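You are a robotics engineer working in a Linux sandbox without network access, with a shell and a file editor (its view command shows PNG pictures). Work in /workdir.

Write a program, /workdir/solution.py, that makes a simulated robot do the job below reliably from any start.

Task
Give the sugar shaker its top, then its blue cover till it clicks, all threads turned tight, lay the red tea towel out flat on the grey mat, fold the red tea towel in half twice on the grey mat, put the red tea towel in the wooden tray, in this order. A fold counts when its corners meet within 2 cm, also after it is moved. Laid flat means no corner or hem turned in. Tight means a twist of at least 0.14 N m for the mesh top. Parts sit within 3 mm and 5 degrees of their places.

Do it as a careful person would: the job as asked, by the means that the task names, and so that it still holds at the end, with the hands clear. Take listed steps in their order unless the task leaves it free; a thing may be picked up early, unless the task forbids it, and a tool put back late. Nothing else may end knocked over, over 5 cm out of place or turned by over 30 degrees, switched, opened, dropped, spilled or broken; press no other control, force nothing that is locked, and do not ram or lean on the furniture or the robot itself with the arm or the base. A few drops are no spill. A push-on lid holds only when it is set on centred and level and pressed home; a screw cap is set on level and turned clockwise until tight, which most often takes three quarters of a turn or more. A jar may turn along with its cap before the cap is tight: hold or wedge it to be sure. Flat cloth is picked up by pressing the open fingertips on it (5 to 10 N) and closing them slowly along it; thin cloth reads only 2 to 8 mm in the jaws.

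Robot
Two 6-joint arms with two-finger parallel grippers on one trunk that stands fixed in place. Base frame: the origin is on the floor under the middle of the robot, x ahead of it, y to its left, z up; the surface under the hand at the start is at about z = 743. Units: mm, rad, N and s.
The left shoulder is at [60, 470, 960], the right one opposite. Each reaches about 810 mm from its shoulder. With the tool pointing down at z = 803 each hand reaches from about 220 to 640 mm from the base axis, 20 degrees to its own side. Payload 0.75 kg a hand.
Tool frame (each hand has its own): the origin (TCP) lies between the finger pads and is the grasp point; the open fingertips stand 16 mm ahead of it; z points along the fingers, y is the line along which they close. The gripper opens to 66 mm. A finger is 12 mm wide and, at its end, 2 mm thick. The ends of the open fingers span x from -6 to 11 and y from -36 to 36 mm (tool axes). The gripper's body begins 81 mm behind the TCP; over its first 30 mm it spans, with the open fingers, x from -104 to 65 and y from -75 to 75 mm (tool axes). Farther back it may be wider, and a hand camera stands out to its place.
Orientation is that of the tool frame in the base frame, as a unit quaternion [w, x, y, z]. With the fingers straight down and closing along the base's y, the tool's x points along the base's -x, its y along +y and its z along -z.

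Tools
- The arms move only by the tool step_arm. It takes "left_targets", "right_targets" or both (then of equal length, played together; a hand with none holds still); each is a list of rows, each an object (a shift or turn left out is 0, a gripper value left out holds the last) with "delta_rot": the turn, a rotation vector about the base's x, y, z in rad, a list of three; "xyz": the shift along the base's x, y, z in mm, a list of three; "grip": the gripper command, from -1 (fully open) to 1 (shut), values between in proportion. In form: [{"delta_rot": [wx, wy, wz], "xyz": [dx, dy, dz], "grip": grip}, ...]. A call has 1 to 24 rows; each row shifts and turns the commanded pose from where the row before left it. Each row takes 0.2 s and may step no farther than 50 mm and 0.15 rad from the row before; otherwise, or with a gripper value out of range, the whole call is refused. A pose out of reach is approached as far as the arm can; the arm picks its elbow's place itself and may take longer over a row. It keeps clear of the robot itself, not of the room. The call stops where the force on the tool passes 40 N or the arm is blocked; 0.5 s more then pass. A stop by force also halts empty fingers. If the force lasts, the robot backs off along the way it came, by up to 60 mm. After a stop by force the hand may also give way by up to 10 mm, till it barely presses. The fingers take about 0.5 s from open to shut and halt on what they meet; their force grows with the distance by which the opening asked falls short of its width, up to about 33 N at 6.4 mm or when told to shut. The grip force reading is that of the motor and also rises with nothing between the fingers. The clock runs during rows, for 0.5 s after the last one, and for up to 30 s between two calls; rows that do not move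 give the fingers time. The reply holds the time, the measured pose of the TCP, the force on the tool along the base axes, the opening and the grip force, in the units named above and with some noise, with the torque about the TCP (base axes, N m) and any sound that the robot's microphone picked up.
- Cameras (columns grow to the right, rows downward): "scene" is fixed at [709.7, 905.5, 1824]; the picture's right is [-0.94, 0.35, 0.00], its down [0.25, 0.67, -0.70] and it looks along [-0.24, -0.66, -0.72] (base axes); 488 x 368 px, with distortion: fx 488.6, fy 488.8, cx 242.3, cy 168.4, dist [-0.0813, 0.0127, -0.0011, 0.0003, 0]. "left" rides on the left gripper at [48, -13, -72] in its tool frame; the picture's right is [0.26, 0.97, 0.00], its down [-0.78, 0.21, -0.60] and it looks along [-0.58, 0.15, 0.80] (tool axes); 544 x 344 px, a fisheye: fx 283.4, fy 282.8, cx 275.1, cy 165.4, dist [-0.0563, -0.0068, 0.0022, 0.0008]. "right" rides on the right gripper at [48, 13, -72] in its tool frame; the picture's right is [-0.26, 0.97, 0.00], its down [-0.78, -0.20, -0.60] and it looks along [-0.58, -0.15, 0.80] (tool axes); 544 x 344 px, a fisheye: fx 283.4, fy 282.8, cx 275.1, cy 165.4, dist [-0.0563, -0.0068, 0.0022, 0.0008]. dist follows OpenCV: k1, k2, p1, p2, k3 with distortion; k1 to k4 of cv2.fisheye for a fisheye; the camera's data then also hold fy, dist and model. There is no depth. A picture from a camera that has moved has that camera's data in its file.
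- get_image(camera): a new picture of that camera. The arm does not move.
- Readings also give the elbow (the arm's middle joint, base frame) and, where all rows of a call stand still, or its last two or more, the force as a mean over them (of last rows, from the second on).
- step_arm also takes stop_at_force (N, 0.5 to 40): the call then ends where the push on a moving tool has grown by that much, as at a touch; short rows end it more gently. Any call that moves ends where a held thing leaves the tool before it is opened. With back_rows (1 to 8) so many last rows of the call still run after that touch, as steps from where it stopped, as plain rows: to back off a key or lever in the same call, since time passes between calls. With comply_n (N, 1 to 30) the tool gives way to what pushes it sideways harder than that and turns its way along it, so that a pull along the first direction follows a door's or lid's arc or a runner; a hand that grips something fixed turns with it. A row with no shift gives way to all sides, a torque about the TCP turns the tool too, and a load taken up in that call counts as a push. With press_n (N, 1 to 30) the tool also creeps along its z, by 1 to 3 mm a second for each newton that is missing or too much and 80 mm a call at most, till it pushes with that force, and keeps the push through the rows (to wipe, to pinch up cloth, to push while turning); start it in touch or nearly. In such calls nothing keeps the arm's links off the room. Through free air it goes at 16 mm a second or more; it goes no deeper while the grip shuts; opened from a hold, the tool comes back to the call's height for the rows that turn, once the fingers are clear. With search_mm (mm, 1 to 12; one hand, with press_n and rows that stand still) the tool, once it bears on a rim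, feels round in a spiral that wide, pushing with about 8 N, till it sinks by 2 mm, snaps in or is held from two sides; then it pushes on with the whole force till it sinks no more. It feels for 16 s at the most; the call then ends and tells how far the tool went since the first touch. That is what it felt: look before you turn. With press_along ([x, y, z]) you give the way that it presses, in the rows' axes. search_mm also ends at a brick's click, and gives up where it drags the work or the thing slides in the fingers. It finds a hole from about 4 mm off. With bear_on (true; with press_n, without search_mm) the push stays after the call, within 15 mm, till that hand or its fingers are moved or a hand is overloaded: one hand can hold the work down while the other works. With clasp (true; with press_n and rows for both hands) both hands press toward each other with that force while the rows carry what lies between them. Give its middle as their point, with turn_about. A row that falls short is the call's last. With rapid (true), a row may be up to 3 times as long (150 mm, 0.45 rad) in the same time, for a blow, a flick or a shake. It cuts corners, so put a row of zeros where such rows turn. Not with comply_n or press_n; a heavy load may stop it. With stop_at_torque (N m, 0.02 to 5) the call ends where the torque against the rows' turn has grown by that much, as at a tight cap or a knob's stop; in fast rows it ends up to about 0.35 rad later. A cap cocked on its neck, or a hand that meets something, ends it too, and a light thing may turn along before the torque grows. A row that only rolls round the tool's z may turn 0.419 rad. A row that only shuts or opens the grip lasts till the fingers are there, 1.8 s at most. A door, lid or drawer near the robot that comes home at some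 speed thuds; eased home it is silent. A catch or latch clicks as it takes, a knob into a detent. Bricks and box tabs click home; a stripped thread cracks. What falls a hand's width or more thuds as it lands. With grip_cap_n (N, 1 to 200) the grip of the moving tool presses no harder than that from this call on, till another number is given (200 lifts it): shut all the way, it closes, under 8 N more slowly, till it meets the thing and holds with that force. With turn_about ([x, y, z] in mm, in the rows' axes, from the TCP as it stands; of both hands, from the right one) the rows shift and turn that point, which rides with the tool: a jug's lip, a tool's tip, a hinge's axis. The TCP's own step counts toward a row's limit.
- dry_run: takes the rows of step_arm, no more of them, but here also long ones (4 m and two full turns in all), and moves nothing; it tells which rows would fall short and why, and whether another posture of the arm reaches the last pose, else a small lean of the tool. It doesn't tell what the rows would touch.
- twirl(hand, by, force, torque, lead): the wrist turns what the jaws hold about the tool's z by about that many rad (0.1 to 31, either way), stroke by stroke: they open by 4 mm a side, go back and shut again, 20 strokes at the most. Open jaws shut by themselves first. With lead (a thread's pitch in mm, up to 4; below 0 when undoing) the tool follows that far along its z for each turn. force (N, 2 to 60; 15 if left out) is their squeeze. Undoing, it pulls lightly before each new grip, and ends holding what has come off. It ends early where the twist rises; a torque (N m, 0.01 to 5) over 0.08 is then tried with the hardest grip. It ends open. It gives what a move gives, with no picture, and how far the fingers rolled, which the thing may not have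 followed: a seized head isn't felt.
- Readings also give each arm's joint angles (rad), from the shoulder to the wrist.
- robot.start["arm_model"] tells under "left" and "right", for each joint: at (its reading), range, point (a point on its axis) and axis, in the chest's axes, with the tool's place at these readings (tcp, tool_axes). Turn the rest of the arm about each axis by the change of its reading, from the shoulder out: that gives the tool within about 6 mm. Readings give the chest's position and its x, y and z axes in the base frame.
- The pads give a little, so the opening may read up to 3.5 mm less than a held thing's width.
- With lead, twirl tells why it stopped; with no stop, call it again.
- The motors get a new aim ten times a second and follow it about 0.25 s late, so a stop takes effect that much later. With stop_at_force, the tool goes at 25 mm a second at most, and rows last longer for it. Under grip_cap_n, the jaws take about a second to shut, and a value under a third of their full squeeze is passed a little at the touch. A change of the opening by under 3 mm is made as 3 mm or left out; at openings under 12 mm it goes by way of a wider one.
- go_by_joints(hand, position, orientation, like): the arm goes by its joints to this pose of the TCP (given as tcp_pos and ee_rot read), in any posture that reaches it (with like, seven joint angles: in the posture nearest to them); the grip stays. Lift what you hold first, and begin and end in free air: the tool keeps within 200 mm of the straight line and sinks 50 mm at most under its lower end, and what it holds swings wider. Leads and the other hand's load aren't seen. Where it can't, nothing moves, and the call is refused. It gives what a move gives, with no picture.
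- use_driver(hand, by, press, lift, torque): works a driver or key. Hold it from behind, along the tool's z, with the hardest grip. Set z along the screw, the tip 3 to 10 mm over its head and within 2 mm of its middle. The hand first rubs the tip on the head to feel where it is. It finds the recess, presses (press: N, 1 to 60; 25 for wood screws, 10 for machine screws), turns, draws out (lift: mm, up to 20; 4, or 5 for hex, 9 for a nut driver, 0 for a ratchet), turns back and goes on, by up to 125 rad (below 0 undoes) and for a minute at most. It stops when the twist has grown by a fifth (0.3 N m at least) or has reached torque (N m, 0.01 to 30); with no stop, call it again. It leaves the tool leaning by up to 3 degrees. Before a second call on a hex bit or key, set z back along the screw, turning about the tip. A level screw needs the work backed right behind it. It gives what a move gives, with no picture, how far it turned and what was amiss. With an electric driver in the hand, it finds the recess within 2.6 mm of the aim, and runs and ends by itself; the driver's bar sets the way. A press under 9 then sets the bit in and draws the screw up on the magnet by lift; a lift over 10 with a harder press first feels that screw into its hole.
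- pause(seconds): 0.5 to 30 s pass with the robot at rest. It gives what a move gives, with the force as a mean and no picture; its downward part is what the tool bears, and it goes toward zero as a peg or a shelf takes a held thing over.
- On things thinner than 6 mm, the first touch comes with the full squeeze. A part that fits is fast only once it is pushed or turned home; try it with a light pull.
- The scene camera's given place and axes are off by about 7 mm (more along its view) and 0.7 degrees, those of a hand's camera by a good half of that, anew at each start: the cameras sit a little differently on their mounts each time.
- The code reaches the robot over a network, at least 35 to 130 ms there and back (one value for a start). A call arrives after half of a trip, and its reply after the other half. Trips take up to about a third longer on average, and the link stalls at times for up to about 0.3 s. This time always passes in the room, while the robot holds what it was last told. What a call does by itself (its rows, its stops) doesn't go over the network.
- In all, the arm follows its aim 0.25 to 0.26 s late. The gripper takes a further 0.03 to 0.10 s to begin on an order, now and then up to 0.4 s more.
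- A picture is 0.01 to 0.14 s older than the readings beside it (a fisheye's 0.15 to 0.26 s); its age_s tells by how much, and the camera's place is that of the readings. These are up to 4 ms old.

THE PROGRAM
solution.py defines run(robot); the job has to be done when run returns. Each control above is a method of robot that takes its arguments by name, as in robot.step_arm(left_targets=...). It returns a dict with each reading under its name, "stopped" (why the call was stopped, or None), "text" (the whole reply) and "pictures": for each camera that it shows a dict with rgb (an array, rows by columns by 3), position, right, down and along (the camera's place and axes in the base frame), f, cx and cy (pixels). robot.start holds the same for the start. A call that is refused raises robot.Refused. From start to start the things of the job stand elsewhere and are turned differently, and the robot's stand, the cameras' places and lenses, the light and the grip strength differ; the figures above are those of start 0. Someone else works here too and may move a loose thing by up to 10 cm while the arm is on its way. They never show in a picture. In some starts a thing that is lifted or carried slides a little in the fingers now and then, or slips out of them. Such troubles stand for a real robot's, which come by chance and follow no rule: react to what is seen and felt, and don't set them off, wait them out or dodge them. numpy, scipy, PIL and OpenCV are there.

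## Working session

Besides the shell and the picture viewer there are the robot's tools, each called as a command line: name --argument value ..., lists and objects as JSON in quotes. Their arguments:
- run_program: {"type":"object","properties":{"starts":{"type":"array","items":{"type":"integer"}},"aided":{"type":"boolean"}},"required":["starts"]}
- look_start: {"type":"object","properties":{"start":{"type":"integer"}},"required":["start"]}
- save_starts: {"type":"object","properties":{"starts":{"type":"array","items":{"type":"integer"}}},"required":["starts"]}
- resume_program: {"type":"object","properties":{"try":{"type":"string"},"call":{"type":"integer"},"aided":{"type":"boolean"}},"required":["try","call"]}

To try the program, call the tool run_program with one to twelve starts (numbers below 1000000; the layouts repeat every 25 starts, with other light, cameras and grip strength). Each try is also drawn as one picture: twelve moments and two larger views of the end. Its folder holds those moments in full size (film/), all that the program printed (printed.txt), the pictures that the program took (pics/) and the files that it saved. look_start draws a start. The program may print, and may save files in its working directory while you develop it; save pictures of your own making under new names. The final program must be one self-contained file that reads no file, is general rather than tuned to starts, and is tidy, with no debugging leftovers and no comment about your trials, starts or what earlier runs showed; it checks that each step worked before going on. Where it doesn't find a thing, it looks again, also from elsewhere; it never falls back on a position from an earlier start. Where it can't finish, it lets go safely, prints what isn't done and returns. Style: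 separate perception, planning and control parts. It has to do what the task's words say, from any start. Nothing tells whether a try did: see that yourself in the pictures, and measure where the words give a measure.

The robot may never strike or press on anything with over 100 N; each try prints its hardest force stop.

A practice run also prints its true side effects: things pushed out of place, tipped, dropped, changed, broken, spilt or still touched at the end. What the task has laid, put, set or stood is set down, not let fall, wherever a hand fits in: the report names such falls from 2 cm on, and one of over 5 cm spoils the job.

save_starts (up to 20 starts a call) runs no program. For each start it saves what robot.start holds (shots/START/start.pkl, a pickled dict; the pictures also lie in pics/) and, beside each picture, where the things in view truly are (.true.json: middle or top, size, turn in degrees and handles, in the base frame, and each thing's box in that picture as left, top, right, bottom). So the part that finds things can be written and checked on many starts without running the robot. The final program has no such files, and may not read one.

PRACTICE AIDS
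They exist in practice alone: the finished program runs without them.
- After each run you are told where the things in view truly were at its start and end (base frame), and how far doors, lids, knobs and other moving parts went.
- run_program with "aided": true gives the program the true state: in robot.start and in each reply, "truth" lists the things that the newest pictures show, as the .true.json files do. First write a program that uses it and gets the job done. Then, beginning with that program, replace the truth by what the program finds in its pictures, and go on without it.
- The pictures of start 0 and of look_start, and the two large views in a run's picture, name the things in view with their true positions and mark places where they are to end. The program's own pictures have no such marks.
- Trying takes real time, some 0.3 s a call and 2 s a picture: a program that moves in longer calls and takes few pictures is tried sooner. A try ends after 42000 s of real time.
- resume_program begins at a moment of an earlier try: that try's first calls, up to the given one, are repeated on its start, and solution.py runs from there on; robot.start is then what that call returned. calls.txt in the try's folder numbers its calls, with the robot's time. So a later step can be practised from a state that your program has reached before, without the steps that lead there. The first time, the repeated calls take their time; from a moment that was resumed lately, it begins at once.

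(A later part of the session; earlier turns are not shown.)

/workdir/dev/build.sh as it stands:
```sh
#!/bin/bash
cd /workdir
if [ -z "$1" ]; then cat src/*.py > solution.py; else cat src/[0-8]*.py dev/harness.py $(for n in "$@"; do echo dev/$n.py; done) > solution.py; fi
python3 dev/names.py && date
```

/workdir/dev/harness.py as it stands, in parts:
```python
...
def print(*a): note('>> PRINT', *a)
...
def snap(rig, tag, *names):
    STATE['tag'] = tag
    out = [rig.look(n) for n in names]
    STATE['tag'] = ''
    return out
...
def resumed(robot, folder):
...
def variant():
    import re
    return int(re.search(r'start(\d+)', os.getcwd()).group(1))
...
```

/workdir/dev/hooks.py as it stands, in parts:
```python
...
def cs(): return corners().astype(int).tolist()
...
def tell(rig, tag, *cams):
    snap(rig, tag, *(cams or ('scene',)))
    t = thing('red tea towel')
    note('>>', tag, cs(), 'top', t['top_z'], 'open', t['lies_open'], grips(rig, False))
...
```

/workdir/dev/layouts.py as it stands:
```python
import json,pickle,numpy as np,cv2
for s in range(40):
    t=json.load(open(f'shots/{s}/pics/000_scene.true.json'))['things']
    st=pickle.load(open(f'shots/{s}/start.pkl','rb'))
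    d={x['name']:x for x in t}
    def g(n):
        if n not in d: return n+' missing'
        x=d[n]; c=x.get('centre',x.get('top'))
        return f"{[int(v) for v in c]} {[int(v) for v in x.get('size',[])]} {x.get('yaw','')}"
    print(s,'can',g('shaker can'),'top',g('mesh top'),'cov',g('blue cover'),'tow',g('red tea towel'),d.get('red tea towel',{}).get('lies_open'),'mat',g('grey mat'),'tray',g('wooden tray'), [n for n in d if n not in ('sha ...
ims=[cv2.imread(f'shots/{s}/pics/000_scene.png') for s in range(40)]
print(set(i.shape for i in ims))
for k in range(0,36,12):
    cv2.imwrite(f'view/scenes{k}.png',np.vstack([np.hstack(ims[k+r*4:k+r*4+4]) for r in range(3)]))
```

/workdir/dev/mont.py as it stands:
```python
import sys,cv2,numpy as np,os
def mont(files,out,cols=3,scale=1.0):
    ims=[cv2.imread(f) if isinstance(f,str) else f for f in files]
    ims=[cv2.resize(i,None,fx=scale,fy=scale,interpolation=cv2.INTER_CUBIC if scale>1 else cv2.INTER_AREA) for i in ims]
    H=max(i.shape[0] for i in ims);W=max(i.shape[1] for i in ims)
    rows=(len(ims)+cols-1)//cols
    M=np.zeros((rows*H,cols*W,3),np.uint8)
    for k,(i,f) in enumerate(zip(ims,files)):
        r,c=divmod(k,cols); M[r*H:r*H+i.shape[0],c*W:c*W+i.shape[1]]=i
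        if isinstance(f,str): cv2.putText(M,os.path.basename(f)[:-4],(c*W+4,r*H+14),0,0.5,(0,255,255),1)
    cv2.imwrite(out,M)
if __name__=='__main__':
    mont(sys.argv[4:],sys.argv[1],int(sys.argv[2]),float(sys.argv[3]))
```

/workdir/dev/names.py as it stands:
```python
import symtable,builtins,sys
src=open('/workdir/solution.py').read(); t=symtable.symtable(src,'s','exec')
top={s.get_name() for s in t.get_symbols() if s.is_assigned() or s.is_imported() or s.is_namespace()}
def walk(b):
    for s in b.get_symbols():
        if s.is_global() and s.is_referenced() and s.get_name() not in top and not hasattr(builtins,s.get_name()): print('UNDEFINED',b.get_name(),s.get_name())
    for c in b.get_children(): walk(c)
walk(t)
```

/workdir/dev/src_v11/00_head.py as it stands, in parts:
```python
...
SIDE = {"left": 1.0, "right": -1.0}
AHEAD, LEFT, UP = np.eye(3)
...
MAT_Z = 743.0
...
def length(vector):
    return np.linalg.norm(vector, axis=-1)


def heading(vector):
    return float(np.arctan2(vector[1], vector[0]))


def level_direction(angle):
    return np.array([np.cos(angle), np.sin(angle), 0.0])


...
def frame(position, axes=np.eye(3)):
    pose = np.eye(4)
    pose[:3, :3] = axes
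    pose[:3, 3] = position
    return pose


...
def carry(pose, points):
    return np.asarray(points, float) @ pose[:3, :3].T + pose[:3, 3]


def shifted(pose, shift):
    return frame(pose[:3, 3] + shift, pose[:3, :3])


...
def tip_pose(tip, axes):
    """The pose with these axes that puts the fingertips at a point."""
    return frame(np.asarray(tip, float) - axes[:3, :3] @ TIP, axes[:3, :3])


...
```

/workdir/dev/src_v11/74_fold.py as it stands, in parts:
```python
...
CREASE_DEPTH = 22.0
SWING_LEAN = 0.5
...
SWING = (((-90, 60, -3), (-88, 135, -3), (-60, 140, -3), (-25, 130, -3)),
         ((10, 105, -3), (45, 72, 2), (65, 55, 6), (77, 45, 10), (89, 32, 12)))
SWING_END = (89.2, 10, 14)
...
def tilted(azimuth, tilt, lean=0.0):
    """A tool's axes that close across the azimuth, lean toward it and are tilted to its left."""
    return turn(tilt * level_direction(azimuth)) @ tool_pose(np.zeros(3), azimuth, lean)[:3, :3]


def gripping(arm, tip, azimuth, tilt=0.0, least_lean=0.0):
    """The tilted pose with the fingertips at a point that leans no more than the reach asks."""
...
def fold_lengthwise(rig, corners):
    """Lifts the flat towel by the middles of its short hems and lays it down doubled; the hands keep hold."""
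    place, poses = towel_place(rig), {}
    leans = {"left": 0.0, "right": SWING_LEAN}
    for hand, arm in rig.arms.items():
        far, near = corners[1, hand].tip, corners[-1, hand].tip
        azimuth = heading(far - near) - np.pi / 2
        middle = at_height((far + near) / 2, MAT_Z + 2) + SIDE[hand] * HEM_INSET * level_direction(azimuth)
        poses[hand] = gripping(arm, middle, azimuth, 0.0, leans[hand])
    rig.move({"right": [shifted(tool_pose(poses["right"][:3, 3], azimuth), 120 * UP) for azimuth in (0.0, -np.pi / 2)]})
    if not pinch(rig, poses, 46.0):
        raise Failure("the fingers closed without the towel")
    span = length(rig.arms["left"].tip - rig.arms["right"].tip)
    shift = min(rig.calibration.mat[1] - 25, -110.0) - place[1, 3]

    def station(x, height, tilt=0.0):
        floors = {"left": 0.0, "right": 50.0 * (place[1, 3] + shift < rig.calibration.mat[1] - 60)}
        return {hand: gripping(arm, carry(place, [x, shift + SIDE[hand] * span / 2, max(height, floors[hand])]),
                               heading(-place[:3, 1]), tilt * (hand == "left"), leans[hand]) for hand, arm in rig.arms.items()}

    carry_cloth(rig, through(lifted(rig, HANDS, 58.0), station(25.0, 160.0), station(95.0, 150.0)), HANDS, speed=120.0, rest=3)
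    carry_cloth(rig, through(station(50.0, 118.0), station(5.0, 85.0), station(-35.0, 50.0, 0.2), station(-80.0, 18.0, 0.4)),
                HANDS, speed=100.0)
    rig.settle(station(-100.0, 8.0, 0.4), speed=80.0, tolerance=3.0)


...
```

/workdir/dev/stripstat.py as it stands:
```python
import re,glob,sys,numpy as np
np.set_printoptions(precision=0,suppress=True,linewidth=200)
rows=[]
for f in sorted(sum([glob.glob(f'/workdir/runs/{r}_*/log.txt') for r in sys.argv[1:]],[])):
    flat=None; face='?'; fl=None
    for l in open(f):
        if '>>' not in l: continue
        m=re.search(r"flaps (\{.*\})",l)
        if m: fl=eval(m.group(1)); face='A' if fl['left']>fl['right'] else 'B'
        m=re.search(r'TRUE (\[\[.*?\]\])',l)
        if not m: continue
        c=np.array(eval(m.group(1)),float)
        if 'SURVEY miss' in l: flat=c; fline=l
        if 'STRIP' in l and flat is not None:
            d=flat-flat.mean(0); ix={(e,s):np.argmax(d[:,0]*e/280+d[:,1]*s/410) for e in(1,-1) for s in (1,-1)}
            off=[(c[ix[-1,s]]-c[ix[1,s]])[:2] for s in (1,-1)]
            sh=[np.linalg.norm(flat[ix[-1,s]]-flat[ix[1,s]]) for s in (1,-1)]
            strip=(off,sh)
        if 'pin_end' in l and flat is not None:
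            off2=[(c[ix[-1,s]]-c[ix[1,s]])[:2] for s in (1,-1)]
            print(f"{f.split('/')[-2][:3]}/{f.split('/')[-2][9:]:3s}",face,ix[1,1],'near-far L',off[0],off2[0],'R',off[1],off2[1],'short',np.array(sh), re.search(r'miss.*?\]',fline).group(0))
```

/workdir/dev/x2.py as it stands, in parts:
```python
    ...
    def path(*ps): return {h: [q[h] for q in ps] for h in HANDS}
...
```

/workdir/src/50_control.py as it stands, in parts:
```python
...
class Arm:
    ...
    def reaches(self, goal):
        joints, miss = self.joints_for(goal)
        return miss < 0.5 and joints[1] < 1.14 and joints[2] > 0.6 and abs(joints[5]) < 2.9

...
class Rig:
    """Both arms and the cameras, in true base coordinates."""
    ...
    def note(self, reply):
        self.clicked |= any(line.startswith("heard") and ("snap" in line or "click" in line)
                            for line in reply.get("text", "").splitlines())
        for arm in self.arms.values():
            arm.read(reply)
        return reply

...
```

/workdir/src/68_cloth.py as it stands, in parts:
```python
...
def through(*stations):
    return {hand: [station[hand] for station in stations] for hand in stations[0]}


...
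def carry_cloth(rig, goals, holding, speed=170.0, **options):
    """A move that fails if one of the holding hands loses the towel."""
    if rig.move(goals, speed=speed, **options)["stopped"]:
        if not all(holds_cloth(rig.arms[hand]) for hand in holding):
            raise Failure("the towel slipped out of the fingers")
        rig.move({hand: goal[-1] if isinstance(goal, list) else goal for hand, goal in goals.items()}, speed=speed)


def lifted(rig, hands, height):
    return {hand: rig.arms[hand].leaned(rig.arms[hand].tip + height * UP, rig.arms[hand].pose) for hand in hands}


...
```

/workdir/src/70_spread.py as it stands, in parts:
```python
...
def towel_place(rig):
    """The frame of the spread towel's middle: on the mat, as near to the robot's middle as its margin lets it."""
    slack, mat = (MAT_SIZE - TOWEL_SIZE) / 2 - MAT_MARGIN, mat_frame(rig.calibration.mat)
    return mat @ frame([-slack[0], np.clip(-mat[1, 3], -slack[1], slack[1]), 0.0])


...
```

View /workdir/view/b.png

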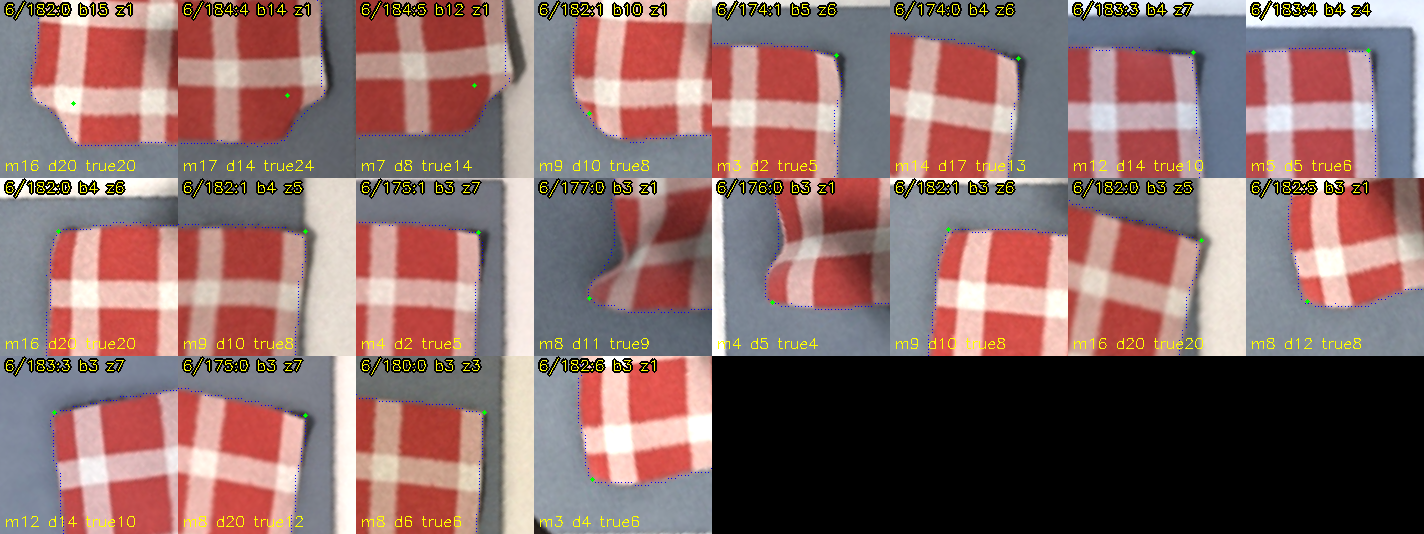

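View /workdir/view/a.png

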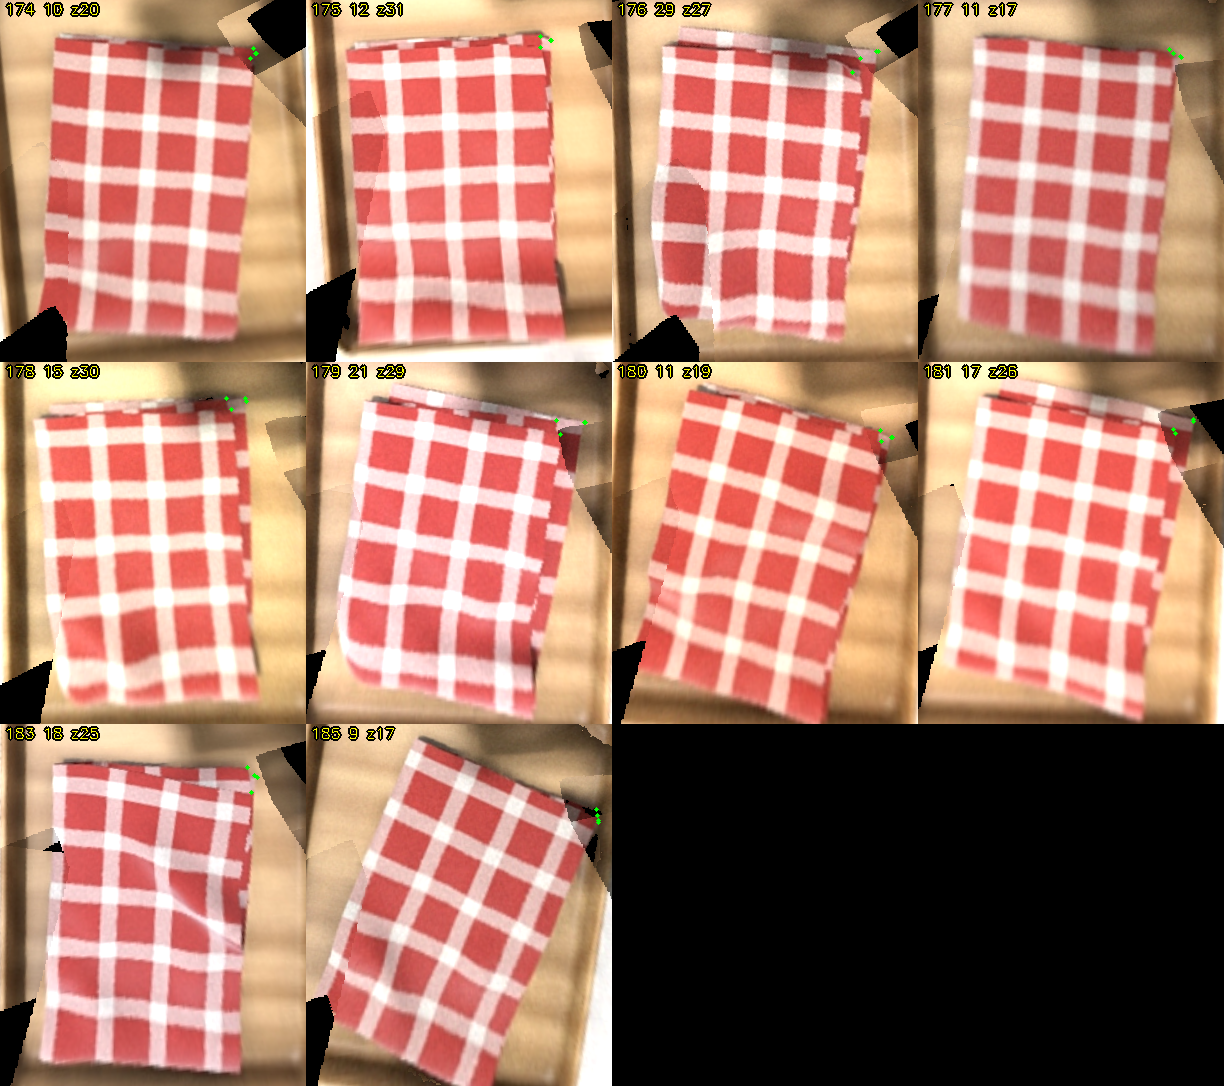

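```bash
cd /workdir/dev && grep '>>' ../runs/066_start175/log.txt | cut -c1-250 | sed -n '13,48p'; python3 layouts.py 2>/dev/null | head -40; cat lib.py
```

```text
[135 206s] >> < pinch True aim [array([434, 149, 745]), array([ 425, -235,  745])] lean [0.0, 0.5] l:w2.4 tip[435 148 746] c2@121 r:w2.4 tip[ 429 -234  748] c0@121
[139 214s] >> < fold_lengthwise STRIP TRUE [[445, -315, 741], [451, -316, 743], [447, 96, 754], [444, 99, 744]] [6, 413, 11, 415] top 766.0 open 0.49 spread 416.0
[149 226s] >> < pin_end [420.  83. 751.]TRUE [[445, -315, 741], [451, -316, 743], [446, 96, 754], [445, 98, 744]] [6, 413, 10, 414] top 763.0 open 0.49 spread 415.0
[165 251s] >> SURVEY  [3, 0, 1, 1] [[146.0, 155.0], [201.0, 209.0]] TRUE [[449, 97, 750], [449, 97, 748], [447, 98, 747], [446, 99, 744]] [2, 2, 3, 7] top 760.0 open 0.26 spread 7.0
[167 256s] >> < stacked_tips GAP 10 true 7.0
[175 267s] >> < find_tray [ 397. -453.] 4 true [ 400.5 -453.8] 4
[184 281s] >> < shovel_corner w3.1 TRUE [[443, 93, 750], [446, 98, 749], [448, 97, 748], [447, 98, 744]] [6, 2, 4, 9] top 762.0 open 0.25 spread 8.8
[194 300s] >> < find_tray [ 397. -453.] 4 true [ 400.5 -453.8] 4
[198 304s] >> SURVEY  [1, 1, 5, 2] [[209.0, 217.0], [150.0, 145.0]] TRUE [[339, -407, 753], [331, -407, 751], [334, -400, 751], [334, -399, 746]] [8, 8, 5, 12] top 774.0 open 0.26 spread 11.7
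[200 306s] >> < stacked_tips GAP 10 true 11.7
[200 306s] >> < check_tray FAILED the folded towel does not lie within the tray
[200 306s] >> PRINT Setback: the folded towel does not lie within the tray
[204 311s] >> < put_towel_down 
[219 335s] >> < pinch True aim [array([ 437, -470,  745])] lean [0.0] r:w1.9 tip[ 439 -470  748] c0@111
[239 367s] >> < catch_lowest_corner span 326 l:w1.9 tip[352  -5 905] c2@24 r:w1.9 tip[ 391   -1 1209] c0@115
[265 408s] >> < catch_lowest_corner span 484 l:w1.9 tip[ 390    0 1311] c2@23 r:w1.4 tip[304  50 851] c0@19
[269 419s] >> < flaps {'left': 0.37, 'right': 0.15}
[273 425s] >> < flaps {'left': 0.45, 'right': 0.0}
[282 436s] >> < pinch True aim [array([443, -48, 745])] lean [0.0] l:w1.9 tip[284 226 761] c2@19 r:w2.6 tip[432 -36 745] c1@20
[290 455s] >> < lay_by_hem 1
[298 465s] >> < smooth_towel gave up
[306 476s] >> SURVEY  [-2, 14, 63, 4] [[236.0, 275.0], [380.0, 226.0]] TRUE [[279, -204, 747], [547, -234, 744], [568, 148, 761], [526, -102, 744]] [270, 384, 255, 267] top 773.0 open 0.52 spread 456.3
[309 484s] >> < pinch FAILED the towel lies out of reach
[309 484s] >> PRINT Setback: the towel lies out of reach
[313 490s] >> < put_towel_down 
[319 498s] >> SURVEY  [-3, 14, 62, 4] [[190.0, 275.0], [377.0, 272.0]] TRUE [[279, -204, 747], [547, -234, 744], [568, 148, 761], [526, -102, 744]] [270, 384, 255, 267] top 773.0 open 0.52 spread 456.3
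[322 505s] >> < pinch FAILED the towel lies out of reach
[322 505s] >> PRINT Setback: the towel lies out of reach
[326 511s] >> < put_towel_down 
[332 518s] >> SURVEY  [-2, 14, 39, 4] [[204.0, 275.0], [377.0, 258.0]] TRUE [[279, -204, 747], [547, -234, 744], [568, 148, 761], [526, -102, 744]] [270, 384, 255, 267] top 773.0 open 0.52 spread 456.3
[335 526s] >> < pinch FAILED the towel lies out of reach
[335 526s] >> PRINT Setback: the towel lies out of reach
[339 532s] >> < put_towel_down 
[345 539s] >> SURVEY  [-3, 14, 63, 4] [[237.0, 275.0], [378.0, 225.0]] TRUE [[279, -204, 747], [547, -234, 744], [568, 148, 761], [526, -102, 744]] [270, 384, 255, 267] top 773.0 open 0.52 spread 456.3
[348 546s] >> < pinch FAILED the towel lies out of reach
[348 546s] >> PRINT Setback: the towel lies out of reach
import glob,os
_src=''.join(open(f).read() for f in sorted(glob.glob('/workdir/src/[0-8]*.py')))
exec(compile(_src,'lib','exec'))
import pickle,json,time,sys
from mont import mont
np.set_printoptions(precision=2,suppress=True,linewidth=200)
def bgr(a): return np.clip(a[...,::-1],0,255).astype(np.uint8).copy()
def looks(run):
    L=pickle.load(open(f'/workdir/runs/{run}/looks.pkl','rb'))
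    for l in L:
        c=Camera.__new__(Camera); c.__dict__.update(l['cam'])
        if c.rgb.ndim<3: c.rgb=cv2.imdecode(c.rgb,1)[...,::-1]; c.clear=cv2.imdecode(c.clear,0)
        c.rgb=c.rgb.astype(np.float32); c.clear=c.clear.astype(np.float32); l['cam']=c
        l['T']={t['name']:t for t in l['truth'] or []}
        if 'red tea towel' in l['T'] and 'grey mat' in l['T']:
            m=l['T']['grey mat']; true=frame(m['top'],turn(np.radians(m['yaw']+90)*UP)); l['to_cal']=mat_frame(l['mat'])@inverse(true)
            l['corners']=carry(l['to_cal'],np.array(l['T']['red tea towel']['own_corners']))
    return L
def label(im,t):
    cv2.putText(im,t,(4,14),0,0.5,(0,0,0),3); cv2.putText(im,t,(4,14),0,0.5,(0,255,255),1); return im
```

```bash
cd /workdir && grep '>> < pinch' runs/066_start176/log.txt | cut -c1-120; python3 - <<'E'
import sys; sys.path.insert(0,'dev'); from ed import sub
f='src/74_fold.py'
sub(f,"""    carry_cloth(rig, through(lifted(rig, HANDS, 58.0), station(25.0, 160.0), station(95.0, 150.0)), HANDS, speed=120.0, rest=3)
    carry_cloth(rig, through(station(50.0, 118.0), station(5.0, 85.0), station(-35.0, 50.0, 0.2), station(-80.0, 18.0, 0.4)),
                HANDS, speed=100.0)
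""","""    carry_cloth(rig, through(lifted(rig, HANDS, 58.0), station(25.0, 160.0), station(135.0, 145.0)), HANDS, speed=120.0, rest=3)
    carry_cloth(rig, through(station(115.0, 126.0), station(60.0, 110.0), station(5.0, 82.0), station(-35.0, 50.0, 0.2),
                             station(-80.0, 18.0, 0.4)), HANDS, speed=100.0)
""")
E
cat > dev/r1.py <<'E'
LIMIT=2000
def experiment(robot):
    rig = resumed(robot, f'066_start{variant()}')
    place = towel_place(rig); leans = {"left": 0.0, "right": SWING_LEAN}
    span = length(rig.arms["left"].tip - rig.arms["right"].tip)
    shift = min(rig.calibration.mat[1] - 25, -110.0) - place[1, 3]
    def station(x, height, tilt=0.0):
        floors = {"left": 0.0, "right": 50.0 * (place[1, 3] + shift < rig.calibration.mat[1] - 60)}
        return {hand: gripping(arm, carry(place, [x, shift + SIDE[hand] * span / 2, max(height, floors[hand])]),
                               heading(-place[:3, 1]), tilt * (hand == "left"), leans[hand]) for hand, arm in rig.arms.items()}
    R = {'new': [(135,145),(115,126),(60,110),(5,82)], 'old': [(95,150),(50,118),(5,85)]}
    for k in ('new', 'old', 'new'):
        r = R[k]
        carry_cloth(rig, through(lifted(rig, HANDS, 58.0), station(25.0, 160.0), station(*r[0])), HANDS, speed=120.0, rest=3)
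        tell(rig, k + ' hang', 'scene', 'left')
        for p in r[1:] + [(-35,50,.2), (-80,18,.4), (-100,8,.4)]:
            carry_cloth(rig, station(*p), HANDS, speed=100.0)
            snap(rig, k, 'scene'); note('>>', k, p, cs())
E
cd dev; python3 - <<'E'
from lib import *
d=pickle.load(open('/workdir/runs/066_start174/cal.pkl','rb'))
class R: start=d['start']
rig=Rig(R)
for mat in ((443,-60,0),(443,40,0),(493,-110,0)):
    rig.calibration.mat=np.array(mat,float); place=towel_place(rig); shift=min(mat[1]-25,-110)-place[1,3]
    for x,h in ((95,150),(135,145),(160,145)):
        o=[]
        for hand,arm in rig.arms.items():
            try: p=gripping(arm,carry(place,[x,shift+SIDE[hand]*192,h]),-np.pi/2,0,0.5*(hand=='right')); o.append(round(float(np.arccos(-p[2,2])),2))
            except Failure: o.append(None)
        print(mat,x,o)
for s in range(25):
    T={t['name']:t for f in glob.glob(f'/workdir/shots/{s}/pics/*.true.json') for t in (lambda j: j if isinstance(j,list) else j.get('things',j.get('truth')))(json.load(open(f)))}
    print(s,[ (n.split()[-1],np.array(T[n].get('centre',T[n].get('top')))[:2].astype(int).tolist()) for n in ('grey mat','shaker can','linen tray') if n in T])
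E
```

```text
[39 49s] >> < pinch True aim [array([434, 459, 745])] lean [0.0] l:w2.9 tip[436 460 743] c0@73
[109 166s] >> < pinch True aim [array([444, 129, 745])] lean [0.0] l:w2.5 tip[439 111 745] c3@22 r:w1.5 tip[ 284 -179  7
[133 209s] >> < pinch True aim [array([417, 222, 745]), array([ 430, -162,  745])] lean [0.0, 0.5] l:w2.5 tip[422 218 74
(443, -60, 0) 95 [0.25, 0.5]
(443, -60, 0) 135 [0.5, 0.5]
(443, -60, 0) 160 [0.7, None]
(443, 40, 0) 95 [0.25, 0.5]
(443, 40, 0) 135 [0.5, 0.5]
(443, 40, 0) 160 [0.7, None]
(493, -110, 0) 95 [0.7, 0.5]
(493, -110, 0) 135 [1.15, None]
(493, -110, 0) 160 [None, None]
0 [('mat', [443, -60]), ('can', [610, -385]), ('tray', [399, -454])]
1 [('mat', [443, 40]), ('can', [684, -273]), ('tray', [411, -356])]
2 [('mat', [443, -60]), ('can', [715, -313]), ('tray', [414, -475])]
3 [('mat', [443, -60]), ('can', [628, -389]), ('tray', [422, -446])]
4 [('mat', [443, -60]), ('can', [657, -384]), ('tray', [414, -473])]
5 [('mat', [443, -60]), ('can', [658, -365]), ('tray', [414, -457])]
6 [('mat', [443, -60]), ('can', [650, -357]), ('tray', [409, -456])]
7 [('mat', [443, -60]), ('can', [717, -346]), ('tray', [402, -469])]
8 [('mat', [443, -60]), ('can', [701, -293]), ('tray', [403, -449])]
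9 [('mat', [443, -60]), ('can', [617, -393]), ('tray', [403, -433])]
10 [('mat', [443, -60]), ('can', [689, -367]), ('tray', [408, -473])]
11 [('mat', [443, -60]), ('can', [625, -351]), ('tray', [408, -452])]
12 [('mat', [443, 40]), ('can', [699, -238]), ('tray', [407, -376])]
13 [('mat', [493, -110]), ('can', [654, -432]), ('tray', [463, -532])]
14 [('mat', [443, -60]), ('can', [638, -397]), ('tray', [405, -459])]
15 [('mat', [443, -60]), ('can', [699, -345]), ('tray', [419, -444])]
16 [('mat', [443, -60]), ('can', [717, -352]), ('tray', [414, -444])]
17 [('mat', [443, -60]), ('can', [686, -259]), ('tray', [408, -430])]
18 [('mat', [443, -60]), ('can', [714, -275]), ('tray', [409, -445])]
19 [('mat', [443, 40]), ('can', [636, -298]), ('tray', [423, -376])]
20 [('mat', [443, -60]), ('can', [713, -286]), ('tray', [418, -440])]
21 [('mat', [443, -60]), ('can', [643, -390]), ('tray', [408, -450])]
22 [('mat', [443, -60]), ('can', [729, -315]), ('tray', [409, -454])]
23 [('mat', [443, 40]), ('can', [667, -305]), ('tray', [419, -369])]
24 [('mat', [443, 40]), ('can', [734, -231]), ('tray', [415, -365])]
```

```bash
cd /workdir/dev; python3 - <<'E'
from lib import *
d=pickle.load(open('/workdir/runs/066_start174/cal.pkl','rb'))
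class R: start=d['start']
rig=Rig(R)
for mat in ((443,-60,0),(493,-110,0)):
    rig.calibration.mat=np.array(mat,float); place=towel_place(rig); shift=min(mat[1]-25,-110)-place[1,3]
    for x,h,t in ((25,160,0),(135,145,0.3),(135,145,0.45),(115,126,0.3),(60,110,0.1)):
        o=[]
        for hand,arm in rig.arms.items():
            try: p=gripping(arm,carry(place,[x,shift+SIDE[hand]*192,h]),-np.pi/2,t,0.5*(hand=='right')); o.append(p[:3,2])
            except Failure: o.append(None)
        print(mat,x,t,o)
E
cd ..; python3 - <<'E'
import sys; sys.path.insert(0,'dev'); from ed import sub
sub('dev/r1.py','tilt * (hand == "left")','tilt * (hand == "left" or x > 0)')
sub('dev/r1.py',"[(135,145),(115,126),(60,110),(5,82)]","[(135,145,.45),(115,126,.35),(60,110,.15),(5,82)]")
E
dev/build.sh hooks r1
```

```text
(443, -60, 0) 25 0 [array([ 0.,  0., -1.]), array([ 0.  , -0.48, -0.88])]
(443, -60, 0) 135 0.3 [array([ 0.29, -0.1 , -0.95]), array([ 0.26, -0.48, -0.84])]
(443, -60, 0) 135 0.45 [array([ 0.43,  0.  , -0.9 ]), array([ 0.38, -0.48, -0.79])]
(443, -60, 0) 115 0.3 [array([ 0.3 ,  0.  , -0.96]), array([ 0.26, -0.48, -0.84])]
(443, -60, 0) 60 0.1 [array([ 0.1,  0. , -1. ]), array([ 0.09, -0.48, -0.87])]
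(493, -110, 0) 25 0 [array([ 0.  , -0.3 , -0.96]), array([ 0.  , -0.48, -0.88])]
(493, -110, 0) 135 0.3 [array([ 0.25, -0.52, -0.81]), array([ 0.26, -0.48, -0.84])]
(493, -110, 0) 135 0.45 [array([ 0.41, -0.34, -0.85]), array([ 0.38, -0.48, -0.79])]
(493, -110, 0) 115 0.3 [array([ 0.27, -0.39, -0.88]), array([ 0.26, -0.48, -0.84])]
(493, -110, 0) 60 0.1 [array([ 0.1 , -0.25, -0.96]), array([ 0.09, -0.48, -0.87])]
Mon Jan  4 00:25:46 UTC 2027
```

resume_program --try "066_start174" --call 135 --aided true

```text
start 174: the program ran to its end; ended at 255 s after 61 calls; force stops 0; side effects: red towel is still touched; picture: runs/067_start174/film.png
truly, at the start (base frame, mm): shaker can middle [734.0, -231.0, 781.0], turned -65.0 degrees; mesh top middle [631.0, -424.0, 750.0], turned -67.0 degrees; blue cover middle [731.0, 278.0, 746.0], turned -120.0 degrees; red tea towel middle [428.0, 441.0, 762.0], its own corners [[390.0, 415.0, 742.0], [424.0, 327.0, 741.0], [496.0, 342.0, 770.0], [512.0, 543.0, 741.0]], 26% lying open; grey mat top [443.0, 40.0, 743.0], turned -90.0 degrees; linen tray top [415.0, -365.0, 745.0], turned -85.0 degrees; wooden tray middle [415.0, -365.0, 752.0], turned -85.0 degrees; tea towel middle [68.0, 1048.0, 913.0], its own corners [[-46.0, 881.0, 911.0], [-41.0, 883.0, 913.0], [-42.0, 890.0, 914.0], [-42.0, 894.0, 916.0]], 26% lying open
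truly, at the end (base frame, mm): shaker can middle [734.0, -231.0, 781.0], turned -65.0 degrees; mesh top middle [631.0, -424.0, 750.0], turned -67.0 degrees; blue cover middle [731.0, 278.0, 746.0], turned -120.0 degrees; red tea towel middle [382.0, -118.0, 751.0], its own corners [[436.0, -318.0, 746.0], [440.0, -320.0, 747.0], [447.0, 88.0, 744.0], [431.0, 71.0, 744.0]], 48% lying open; grey mat top [443.0, 40.0, 743.0], turned -90.0 degrees; linen tray top [415.0, -365.0, 745.0], turned -85.0 degrees; wooden tray middle [415.0, -365.0, 752.0], turned -85.0 degrees
```

resume_program --try "066_start176" --call 133 --aided true

```text
start 176: the program ran to its end; ended at 262 s after 61 calls; force stops 0; side effects: red towel is still touched; picture: runs/068_start176/film.png
truly, at the start (base frame, mm): shaker can middle [684.0, -273.0, 781.0], turned -67.0 degrees; mesh top middle [651.0, -395.0, 750.0], turned -125.0 degrees; blue cover middle [712.0, 242.0, 746.0], turned -71.0 degrees; red tea towel middle [428.0, 441.0, 762.0], its own corners [[390.0, 415.0, 742.0], [424.0, 327.0, 741.0], [496.0, 342.0, 770.0], [512.0, 543.0, 741.0]], 26% lying open; grey mat top [443.0, 40.0, 743.0], turned -90.0 degrees; linen tray top [411.0, -356.0, 745.0], turned -89.0 degrees; wooden tray middle [411.0, -356.0, 752.0], turned -89.0 degrees
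truly, at the end (base frame, mm): shaker can middle [684.0, -273.0, 781.0], turned -67.0 degrees; mesh top middle [651.0, -395.0, 750.0], turned -125.0 degrees; blue cover middle [712.0, 242.0, 746.0], turned -71.0 degrees; red tea towel middle [384.0, -116.0, 752.0], its own corners [[438.0, -320.0, 746.0], [421.0, -296.0, 746.0], [445.0, 92.0, 744.0], [450.0, 89.0, 744.0]], 48% lying open; grey mat top [443.0, 40.0, 743.0], turned -90.0 degrees; linen tray top [411.0, -356.0, 745.0], turned -89.0 degrees; wooden tray middle [411.0, -356.0, 752.0], turned -89.0 degrees
```

```bash
cd /workdir; grep -h '>>' runs/067*/log.txt runs/068*/log.txt | cut -c1-150
```

```text
[4 208s] >> new hang [[546, -309, 766], [590, -304, 769], [590, 102, 767], [560, 94, 760]] top 902.0 open 0.2 l:w2.3 tip[561  76 883] c2@123 r:w2.3 ti
[7 210s] >> new (115, 126, 0.35) [[534, -303, 748], [556, -306, 747], [572, 102, 750], [558, 94, 745]]
[10 212s] >> new (60, 110, 0.15) [[528, -300, 746], [566, -310, 754], [533, 99, 744], [522, 97, 744]]
[13 215s] >> new (5, 82) [[521, -299, 746], [529, -303, 746], [513, 99, 744], [505, 98, 744]]
[16 217s] >> new (-35, 50, 0.2) [[502, -302, 746], [509, -306, 746], [495, 100, 744], [488, 99, 744]]
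[19 219s] >> new (-80, 18, 0.4) [[454, -309, 746], [460, -313, 747], [468, 95, 745], [464, 93, 744]]
[22 221s] >> new (-100, 8, 0.4) [[438, -312, 746], [444, -316, 747], [448, 92, 745], [444, 90, 744]]
[25 225s] >> old hang [[500, -308, 762], [508, -306, 761], [531, 100, 771], [503, 89, 772]] top 909.0 open 0.15 l:w2.3 tip[519  78 892] c3@122 r:w2.3 
[28 228s] >> old (50, 118) [[500, -300, 746], [502, -298, 746], [506, 98, 744], [472, 88, 744]]
[31 230s] >> old (5, 85) [[499, -296, 746], [503, -289, 746], [511, 94, 745], [472, 87, 744]]
[34 232s] >> old (-35, 50, 0.2) [[498, -304, 746], [506, -306, 746], [495, 97, 760], [467, 84, 744]]
[37 235s] >> old (-80, 18, 0.4) [[457, -311, 746], [463, -313, 747], [466, 95, 744], [448, 78, 744]]
[40 236s] >> old (-100, 8, 0.4) [[439, -312, 746], [445, -314, 747], [448, 94, 744], [431, 77, 744]]
[43 241s] >> new hang [[526, -301, 763], [572, -307, 758], [588, 101, 772], [545, 82, 775]] top 902.0 open 0.23 l:w2.3 tip[558  76 887] c3@114 r:w2.3 
[46 243s] >> new (115, 126, 0.35) [[525, -300, 765], [556, -308, 745], [575, 102, 751], [545, 85, 755]]
[49 245s] >> new (60, 110, 0.15) [[528, -301, 746], [561, -310, 750], [540, 100, 744], [523, 88, 744]]
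[52 248s] >> new (5, 82) [[525, -295, 746], [531, -302, 746], [513, 100, 744], [496, 82, 744]]
[55 250s] >> new (-35, 50, 0.2) [[499, -286, 746], [506, -292, 747], [493, 101, 744], [477, 83, 744]]
[58 252s] >> new (-80, 18, 0.4) [[459, -311, 746], [464, -313, 747], [466, 94, 744], [450, 77, 744]]
[61 255s] >> new (-100, 8, 0.4) [[438, -312, 746], [442, -314, 747], [446, 93, 744], [430, 76, 744]]
[4 214s] >> new hang [[586, -305, 771], [549, -299, 765], [572, 106, 762], [573, 98, 765]] top 903.0 open 0.24 l:w2.3 tip[562  80 885] c3@122 r:w2.1 t
[7 217s] >> new (115, 126, 0.35) [[574, -309, 752], [526, -288, 750], [559, 106, 746], [559, 95, 746]]
[10 219s] >> new (60, 110, 0.15) [[561, -309, 748], [496, -268, 747], [530, 107, 744], [543, 103, 744]]
[13 221s] >> new (5, 82) [[535, -305, 746], [450, -250, 760], [498, 107, 747], [515, 102, 744]]
[16 224s] >> new (-35, 50, 0.2) [[511, -305, 746], [425, -246, 766], [480, 108, 744], [499, 103, 744]]
[19 226s] >> new (-80, 18, 0.4) [[467, -311, 746], [382, -248, 765], [449, 104, 744], [467, 98, 744]]
[22 228s] >> new (-100, 8, 0.4) [[447, -313, 746], [364, -248, 766], [443, 99, 745], [450, 96, 744]]
[25 232s] >> old hang [[540, -313, 765], [493, -298, 766], [507, 98, 771], [525, 96, 771]] top 909.0 open 0.19 l:w2.3 tip[522  77 893] c3@124 r:w2.1 t
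[28 234s] >> old (50, 118) [[540, -307, 747], [488, -288, 746], [484, 98, 744], [504, 95, 744]]
[31 237s] >> old (5, 85) [[532, -302, 746], [485, -283, 746], [497, 107, 746], [513, 103, 744]]
[34 239s] >> old (-35, 50, 0.2) [[511, -290, 746], [478, -275, 746], [483, 108, 745], [499, 103, 744]]
[37 241s] >> old (-80, 18, 0.4) [[464, -310, 746], [446, -287, 746], [452, 103, 744], [469, 97, 744]]
[40 244s] >> old (-100, 8, 0.4) [[445, -312, 746], [427, -289, 746], [444, 98, 745], [449, 96, 744]]
[43 248s] >> new hang [[592, -311, 767], [537, -280, 780], [561, 102, 763], [563, 95, 767]] top 902.0 open 0.24 l:w2.3 tip[558  77 887] c3@122 r:w2.1 
[46 250s] >> new (115, 126, 0.35) [[576, -312, 745], [544, -282, 782], [544, 98, 744], [547, 90, 747]]
[49 253s] >> new (60, 110, 0.15) [[564, -302, 748], [535, -276, 775], [531, 109, 746], [542, 105, 744]]
[52 255s] >> new (5, 82) [[535, -299, 746], [504, -271, 747], [500, 109, 746], [514, 105, 744]]
[55 257s] >> new (-35, 50, 0.2) [[509, -306, 746], [490, -284, 746], [484, 105, 745], [499, 101, 744]]
[58 260s] >> new (-80, 18, 0.4) [[466, -310, 746], [448, -288, 746], [454, 103, 744], [468, 97, 744]]
[61 262s] >> new (-100, 8, 0.4) [[445, -313, 746], [427, -289, 746], [444, 98, 744], [449, 96, 744]]
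```

```bash
cd /workdir/dev; python3 - <<'E'
from lib import *
d=pickle.load(open('/workdir/runs/066_start174/cal.pkl','rb'))
class R: start=d['start']
rig=Rig(R); arm=rig.arms['right']
for x,y in ((324,-110),(374,-135),(324,-70),(324,-45),(324,-20)):
    pivot=frame([x-CREASE_DEPTH,y,MAT_Z]); radii=[192,192]; o=[]
    for angle,height,beyond in SWING[0]+SWING[1]+(SWING_END,):
        azimuth = np.radians(angle)
        side, reach = np.clip(-(angle + 40) / 45, -1, 1), np.interp(angle, (0, 75), radii) + beyond
        tip = (pivot[:3, 3] + np.sqrt(reach ** 2 - height ** 2) * level_direction(azimuth) + side * CREASE_DEPTH * level_direction(azimuth + np.pi / 2) + height * UP)
        t=-0.4 * np.clip(angle / 60, 0, 1)
        for lean in np.arange(.5,1.25,.05):
            p=tip_pose(tip,tilted(azimuth,t,lean))
            if arm.reaches(p) and arm.reaches(shifted(p,20*UP)): break
        o.append(round(float(lean),2))
    print(x,y,o)
E
cd ..; python3 dev/stripstat.py 060 062 063 064 065 | cut -c1-130
```

```text
324 -110 [0.5, 0.5, 0.5, 0.5, 0.5, 0.5, 0.5, 0.5, 0.5, 0.5]
374 -135 [0.5, 0.5, 0.5, 0.5, 0.5, 0.5, 0.5, 0.5, 0.5, 0.5]
324 -70 [0.5, 0.5, 0.5, 0.5, 0.5, 0.5, 0.5, 0.5, 0.5, 0.5]
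324 -45 [0.5, 0.5, 0.5, 0.5, 0.5, 0.5, 0.5, 0.5, 0.5, 0.5]
324 -20 [0.5, 0.5, 0.5, 0.5, 0.5, 0.55, 0.6, 0.55, 0.5, 0.6]
060/100 B 3 near-far L [13. 12.] [12. 12.] R [-4. -4.] [-4. -4.] short [276. 287.] miss 7 dent 6 [8, 4, 3, 3]
060/101 A 2 near-far L [-3. -1.] [-4.  0.] R [-9. -1.] [-8. -1.] short [285. 286.] miss 4 dent 3 [6, 4, 5, 4]
060/106 A 1 near-far L [-3.  2.] [-1.  1.] R [-5.  3.] [-5.  3.] short [284. 286.] miss 6 dent 8 [1, 5, 1, 1]
060/107 A 2 near-far L [-4.  2.] [-5.  2.] R [-3.  1.] [-4.  1.] short [275. 283.] miss 5 dent 6 [4, 2, 5, 3]
060/108 A 2 near-far L [-4.  3.] [-5.  4.] R [-2.  2.] [-2.  2.] short [283. 282.] miss 5 dent 7 [4, 4, 5, 3]
060/111 B 3 near-far L [-4.  0.] [-4. -1.] R [-1. -2.] [-2. -2.] short [282. 284.] miss 5 dent 9 [4, 9, 4, 4]
060/113 B 3 near-far L [-2.  0.] [-2. -1.] R [-4.  3.] [-3.  2.] short [279. 284.] miss 4 dent 10 [5, 2, 4, 1]
060/123 A 2 near-far L [-2. -4.] [-2. -4.] R [-7. -3.] [-6. -3.] short [281. 279.] miss 7 dent 9 [7, 5, 5, 5]
062/12  A 3 near-far L [-4. -2.] [-3. -2.] R [-81.  37.] [-80.  37.] short [276. 286.] miss 5 dent 9 [10, 4, 0, 4]
062/126 B 2 near-far L [-18. -19.] [-19. -18.] R [-16.   3.] [-16.   3.] short [281. 283.] miss 4 dent 5 [5, 3, 9, 1]
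062/135 A 3 near-far L [-1.  1.] [-1.  1.] R [-5. -3.] [-5. -3.] short [282. 285.] miss 5 dent 7 [6, 3, 2, 2]
062/136 A 3 near-far L [ 0. -1.] [ 1. -1.] R [-19.  18.] [-19.  18.] short [280. 283.] miss 7 dent 7 [4, 6, 7, 3]
062/137 B 2 near-far L [-36.   4.] [-36.   4.] R [-41.   6.] [-42.   6.] short [283. 282.] miss 5 dent 6 [5, 6, 8, 3]
062/138 A 3 near-far L [ 2. -1.] [ 1. -2.] R [-3. -5.] [-2. -5.] short [283. 283.] miss 5 dent 6 [9, 5, 1, 2]
062/16  B 2 near-far L [-3.  2.] [-2.  2.] R [-3.  0.] [-3.  0.] short [283. 276.] miss 7 dent 9 [5, 1, 0, 2]
062/21  A 3 near-far L [ 0. -1.] [-1. -1.] R [-3. -3.] [-3. -2.] short [285. 284.] miss 3 dent 3 [6, 4, 4, 1]
063/139 A 2 near-far L [-3. -2.] [-3. -2.] R [-7. -2.] [-7. -2.] short [278. 283.] miss 3 dent 5 [1, 4, 6, 3]
063/140 A 2 near-far L [-2.  2.] [-1.  2.] R [-6.  0.] [-6.  0.] short [281. 286.] miss 5 dent 4 [4, 5, 6, 2]
063/141 A 2 near-far L [-4. -3.] [-4. -3.] R [-3. -4.] [-3. -4.] short [278. 281.] miss 5 dent 7 [4, 5, 4, 2]
063/142 B 3 near-far L [ 4. -4.] [ 5. -4.] R [-4. -4.] [-4. -4.] short [282. 284.] miss 3 dent 7 [7, 5, 1, 2]
063/143 B 3 near-far L [0. 0.] [ 0. -1.] R [-8. -1.] [-8. -1.] short [285. 284.] miss 4 dent 4 [5, 2, 3, 1]
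063/144 B 3 near-far L [-3.  1.] [-3.  1.] R [-8.  2.] [-8.  1.] short [276. 270.] miss 6 dent 9 [3, 1, 3, 3]
063/145 A 2 near-far L [-1. -2.] [ 0. -3.] R [-6. -3.] [-6. -3.] short [279. 282.] miss 2 dent 4 [5, 6, 4, 2]
063/146 B 3 near-far L [-1.  2.] [-3.  2.] R [-6.  3.] [-6.  3.] short [276. 276.] miss 6 dent 8 [3, 3, 2, 3]
063/147 A 2 near-far L [ 1. -1.] [ 1. -2.] R [-3. -6.] [-3. -6.] short [276. 275.] miss 4 dent 5 [7, 6, 2, 1]
063/148 B 3 near-far L [-3.  1.] [-2.  0.] R [-8.  6.] [-8.  6.] short [281. 280.] miss 5 dent 6 [2, 5, 8, 2]
063/149 A 2 near-far L [ 0. -2.] [-2. -1.] R [-7.  1.] [-7.  1.] short [284. 279.] miss 4 dent 5 [1, 4, 4, 1]
063/150 B 3 near-far L [-3.  2.] [-4.  1.] R [0. 3.] [1. 4.] short [272. 275.] miss 5 dent 7 [5, 4, 5, 4]
064/151 B 3 near-far L [-3.  1.] [-2. -2.] R [-27.  22.] [-27.  22.] short [286. 282.] miss 7 dent 8 [5, 3, 5, 3]
064/152 A 2 near-far L [-5.  0.] [-5.  2.] R [-6.  2.] [-6.  2.] short [284. 283.] miss 3 dent 4 [4, 3, 4, 5]
064/153 B 3 near-far L [ 3. -2.] [4. 0.] R [-4. -4.] [-4. -4.] short [282. 284.] miss 6 dent 7 [9, 3, 2, 1]
064/154 A 2 near-far L [-2.  1.] [-2.  1.] R [-2. -1.] [-2. -1.] short [282. 286.] miss 5 dent 3 [6, 3, 5, 1]
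064/155 A 2 near-far L [-5.  1.] [-5.  2.] R [-5.  3.] [-5.  3.] short [286. 280.] miss 5 dent 5 [2, 2, 4, 1]
064/157 B 3 near-far L [ 0. -1.] [-1. -1.] R [-2. -3.] [-2. -2.] short [287. 284.] miss 5 dent 4 [6, 3, 2, 3]
064/158 B 3 near-far L [-2.  0.] [-2.  0.] R [-4. -1.] [-4.  0.] short [285. 286.] miss 4 dent 4 [4, 0, 2, 2]
064/159 B 3 near-far L [-1. -1.] [-2. -1.] R [-6.  0.] [-6.  0.] short [279. 286.] miss 3 dent 9 [6, 4, 4, 3]
064/160 A 2 near-far L [-4.  2.] [-4.  3.] R [-6.  2.] [-6.  2.] short [285. 285.] miss 5 dent 5 [4, 3, 5, 2]
064/162 B 3 near-far L [-2. -3.] [-1. -4.] R [-9.  3.] [-10.   2.] short [285. 284.] miss 3 dent 6 [6, 3, 1, 3]
065/103 A 2 near-far L [20. -8.] [18. -6.] R [-8. -5.] [-8. -5.] short [284. 283.] miss 3 dent 5 [1, 4, 8, 2]
065/163 A 2 near-far L [-19.   0.] [-19.   0.] R [-4. -1.] [-3. -1.] short [278. 273.] miss 7 dent 8 [7, 4, 3, 5]
065/165 B 3 near-far L [2. 1.] [1. 1.] R [-3. -4.] [-3. -4.] short [277. 286.] miss 6 dent 7 [5, 3, 1, 6]
065/166 A 3 near-far L [-2.  2.] [-2.  1.] R [-1.  0.] [-1.  0.] short [278. 266.] miss 7 dent 8 [2, 4, 3, 3]
065/167 A 2 near-far L [-3.  1.] [-4. -1.] R [-6. -1.] [-6. -1.] short [285. 280.] miss 5 dent 7 [1, 3, 0, 4]
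065/168 B 2 near-far L [1. 1.] [0. 2.] R [-3. -1.] [-3. -1.] short [284. 284.] miss 2 dent 2 [5, 2, 3, 3]
065/169 B 3 near-far L [-1. -1.] [-1. -1.] R [-8. -1.] [-8. -1.] short [278. 285.] miss 5 dent 7 [3, 1, 2, 1]
065/170 B 3 near-far L [-2.  1.] [-2.  0.] R [-2. -1.] [-2. -1.] short [285. 284.] miss 4 dent 4 [6, 2, 1, 3]
065/171 B 3 near-far L [-2.  3.] [-2.  4.] R [-4.  2.] [-4.  1.] short [276. 274.] miss 4 dent 8 [4, 1, 3, 1]
065/172 A 2 near-far L [-6. -3.] [-7. -3.] R [-5.  0.] [-5.  0.] short [274. 277.] miss 6 dent 10 [3, 5, 3, 6]
065/173 B 3 near-far L [-3. -2.] [-2. -3.] R [-10.   2.] [-9.  2.] short [287. 285.] miss 3 dent 3 [4, 3, 2, 5]
```

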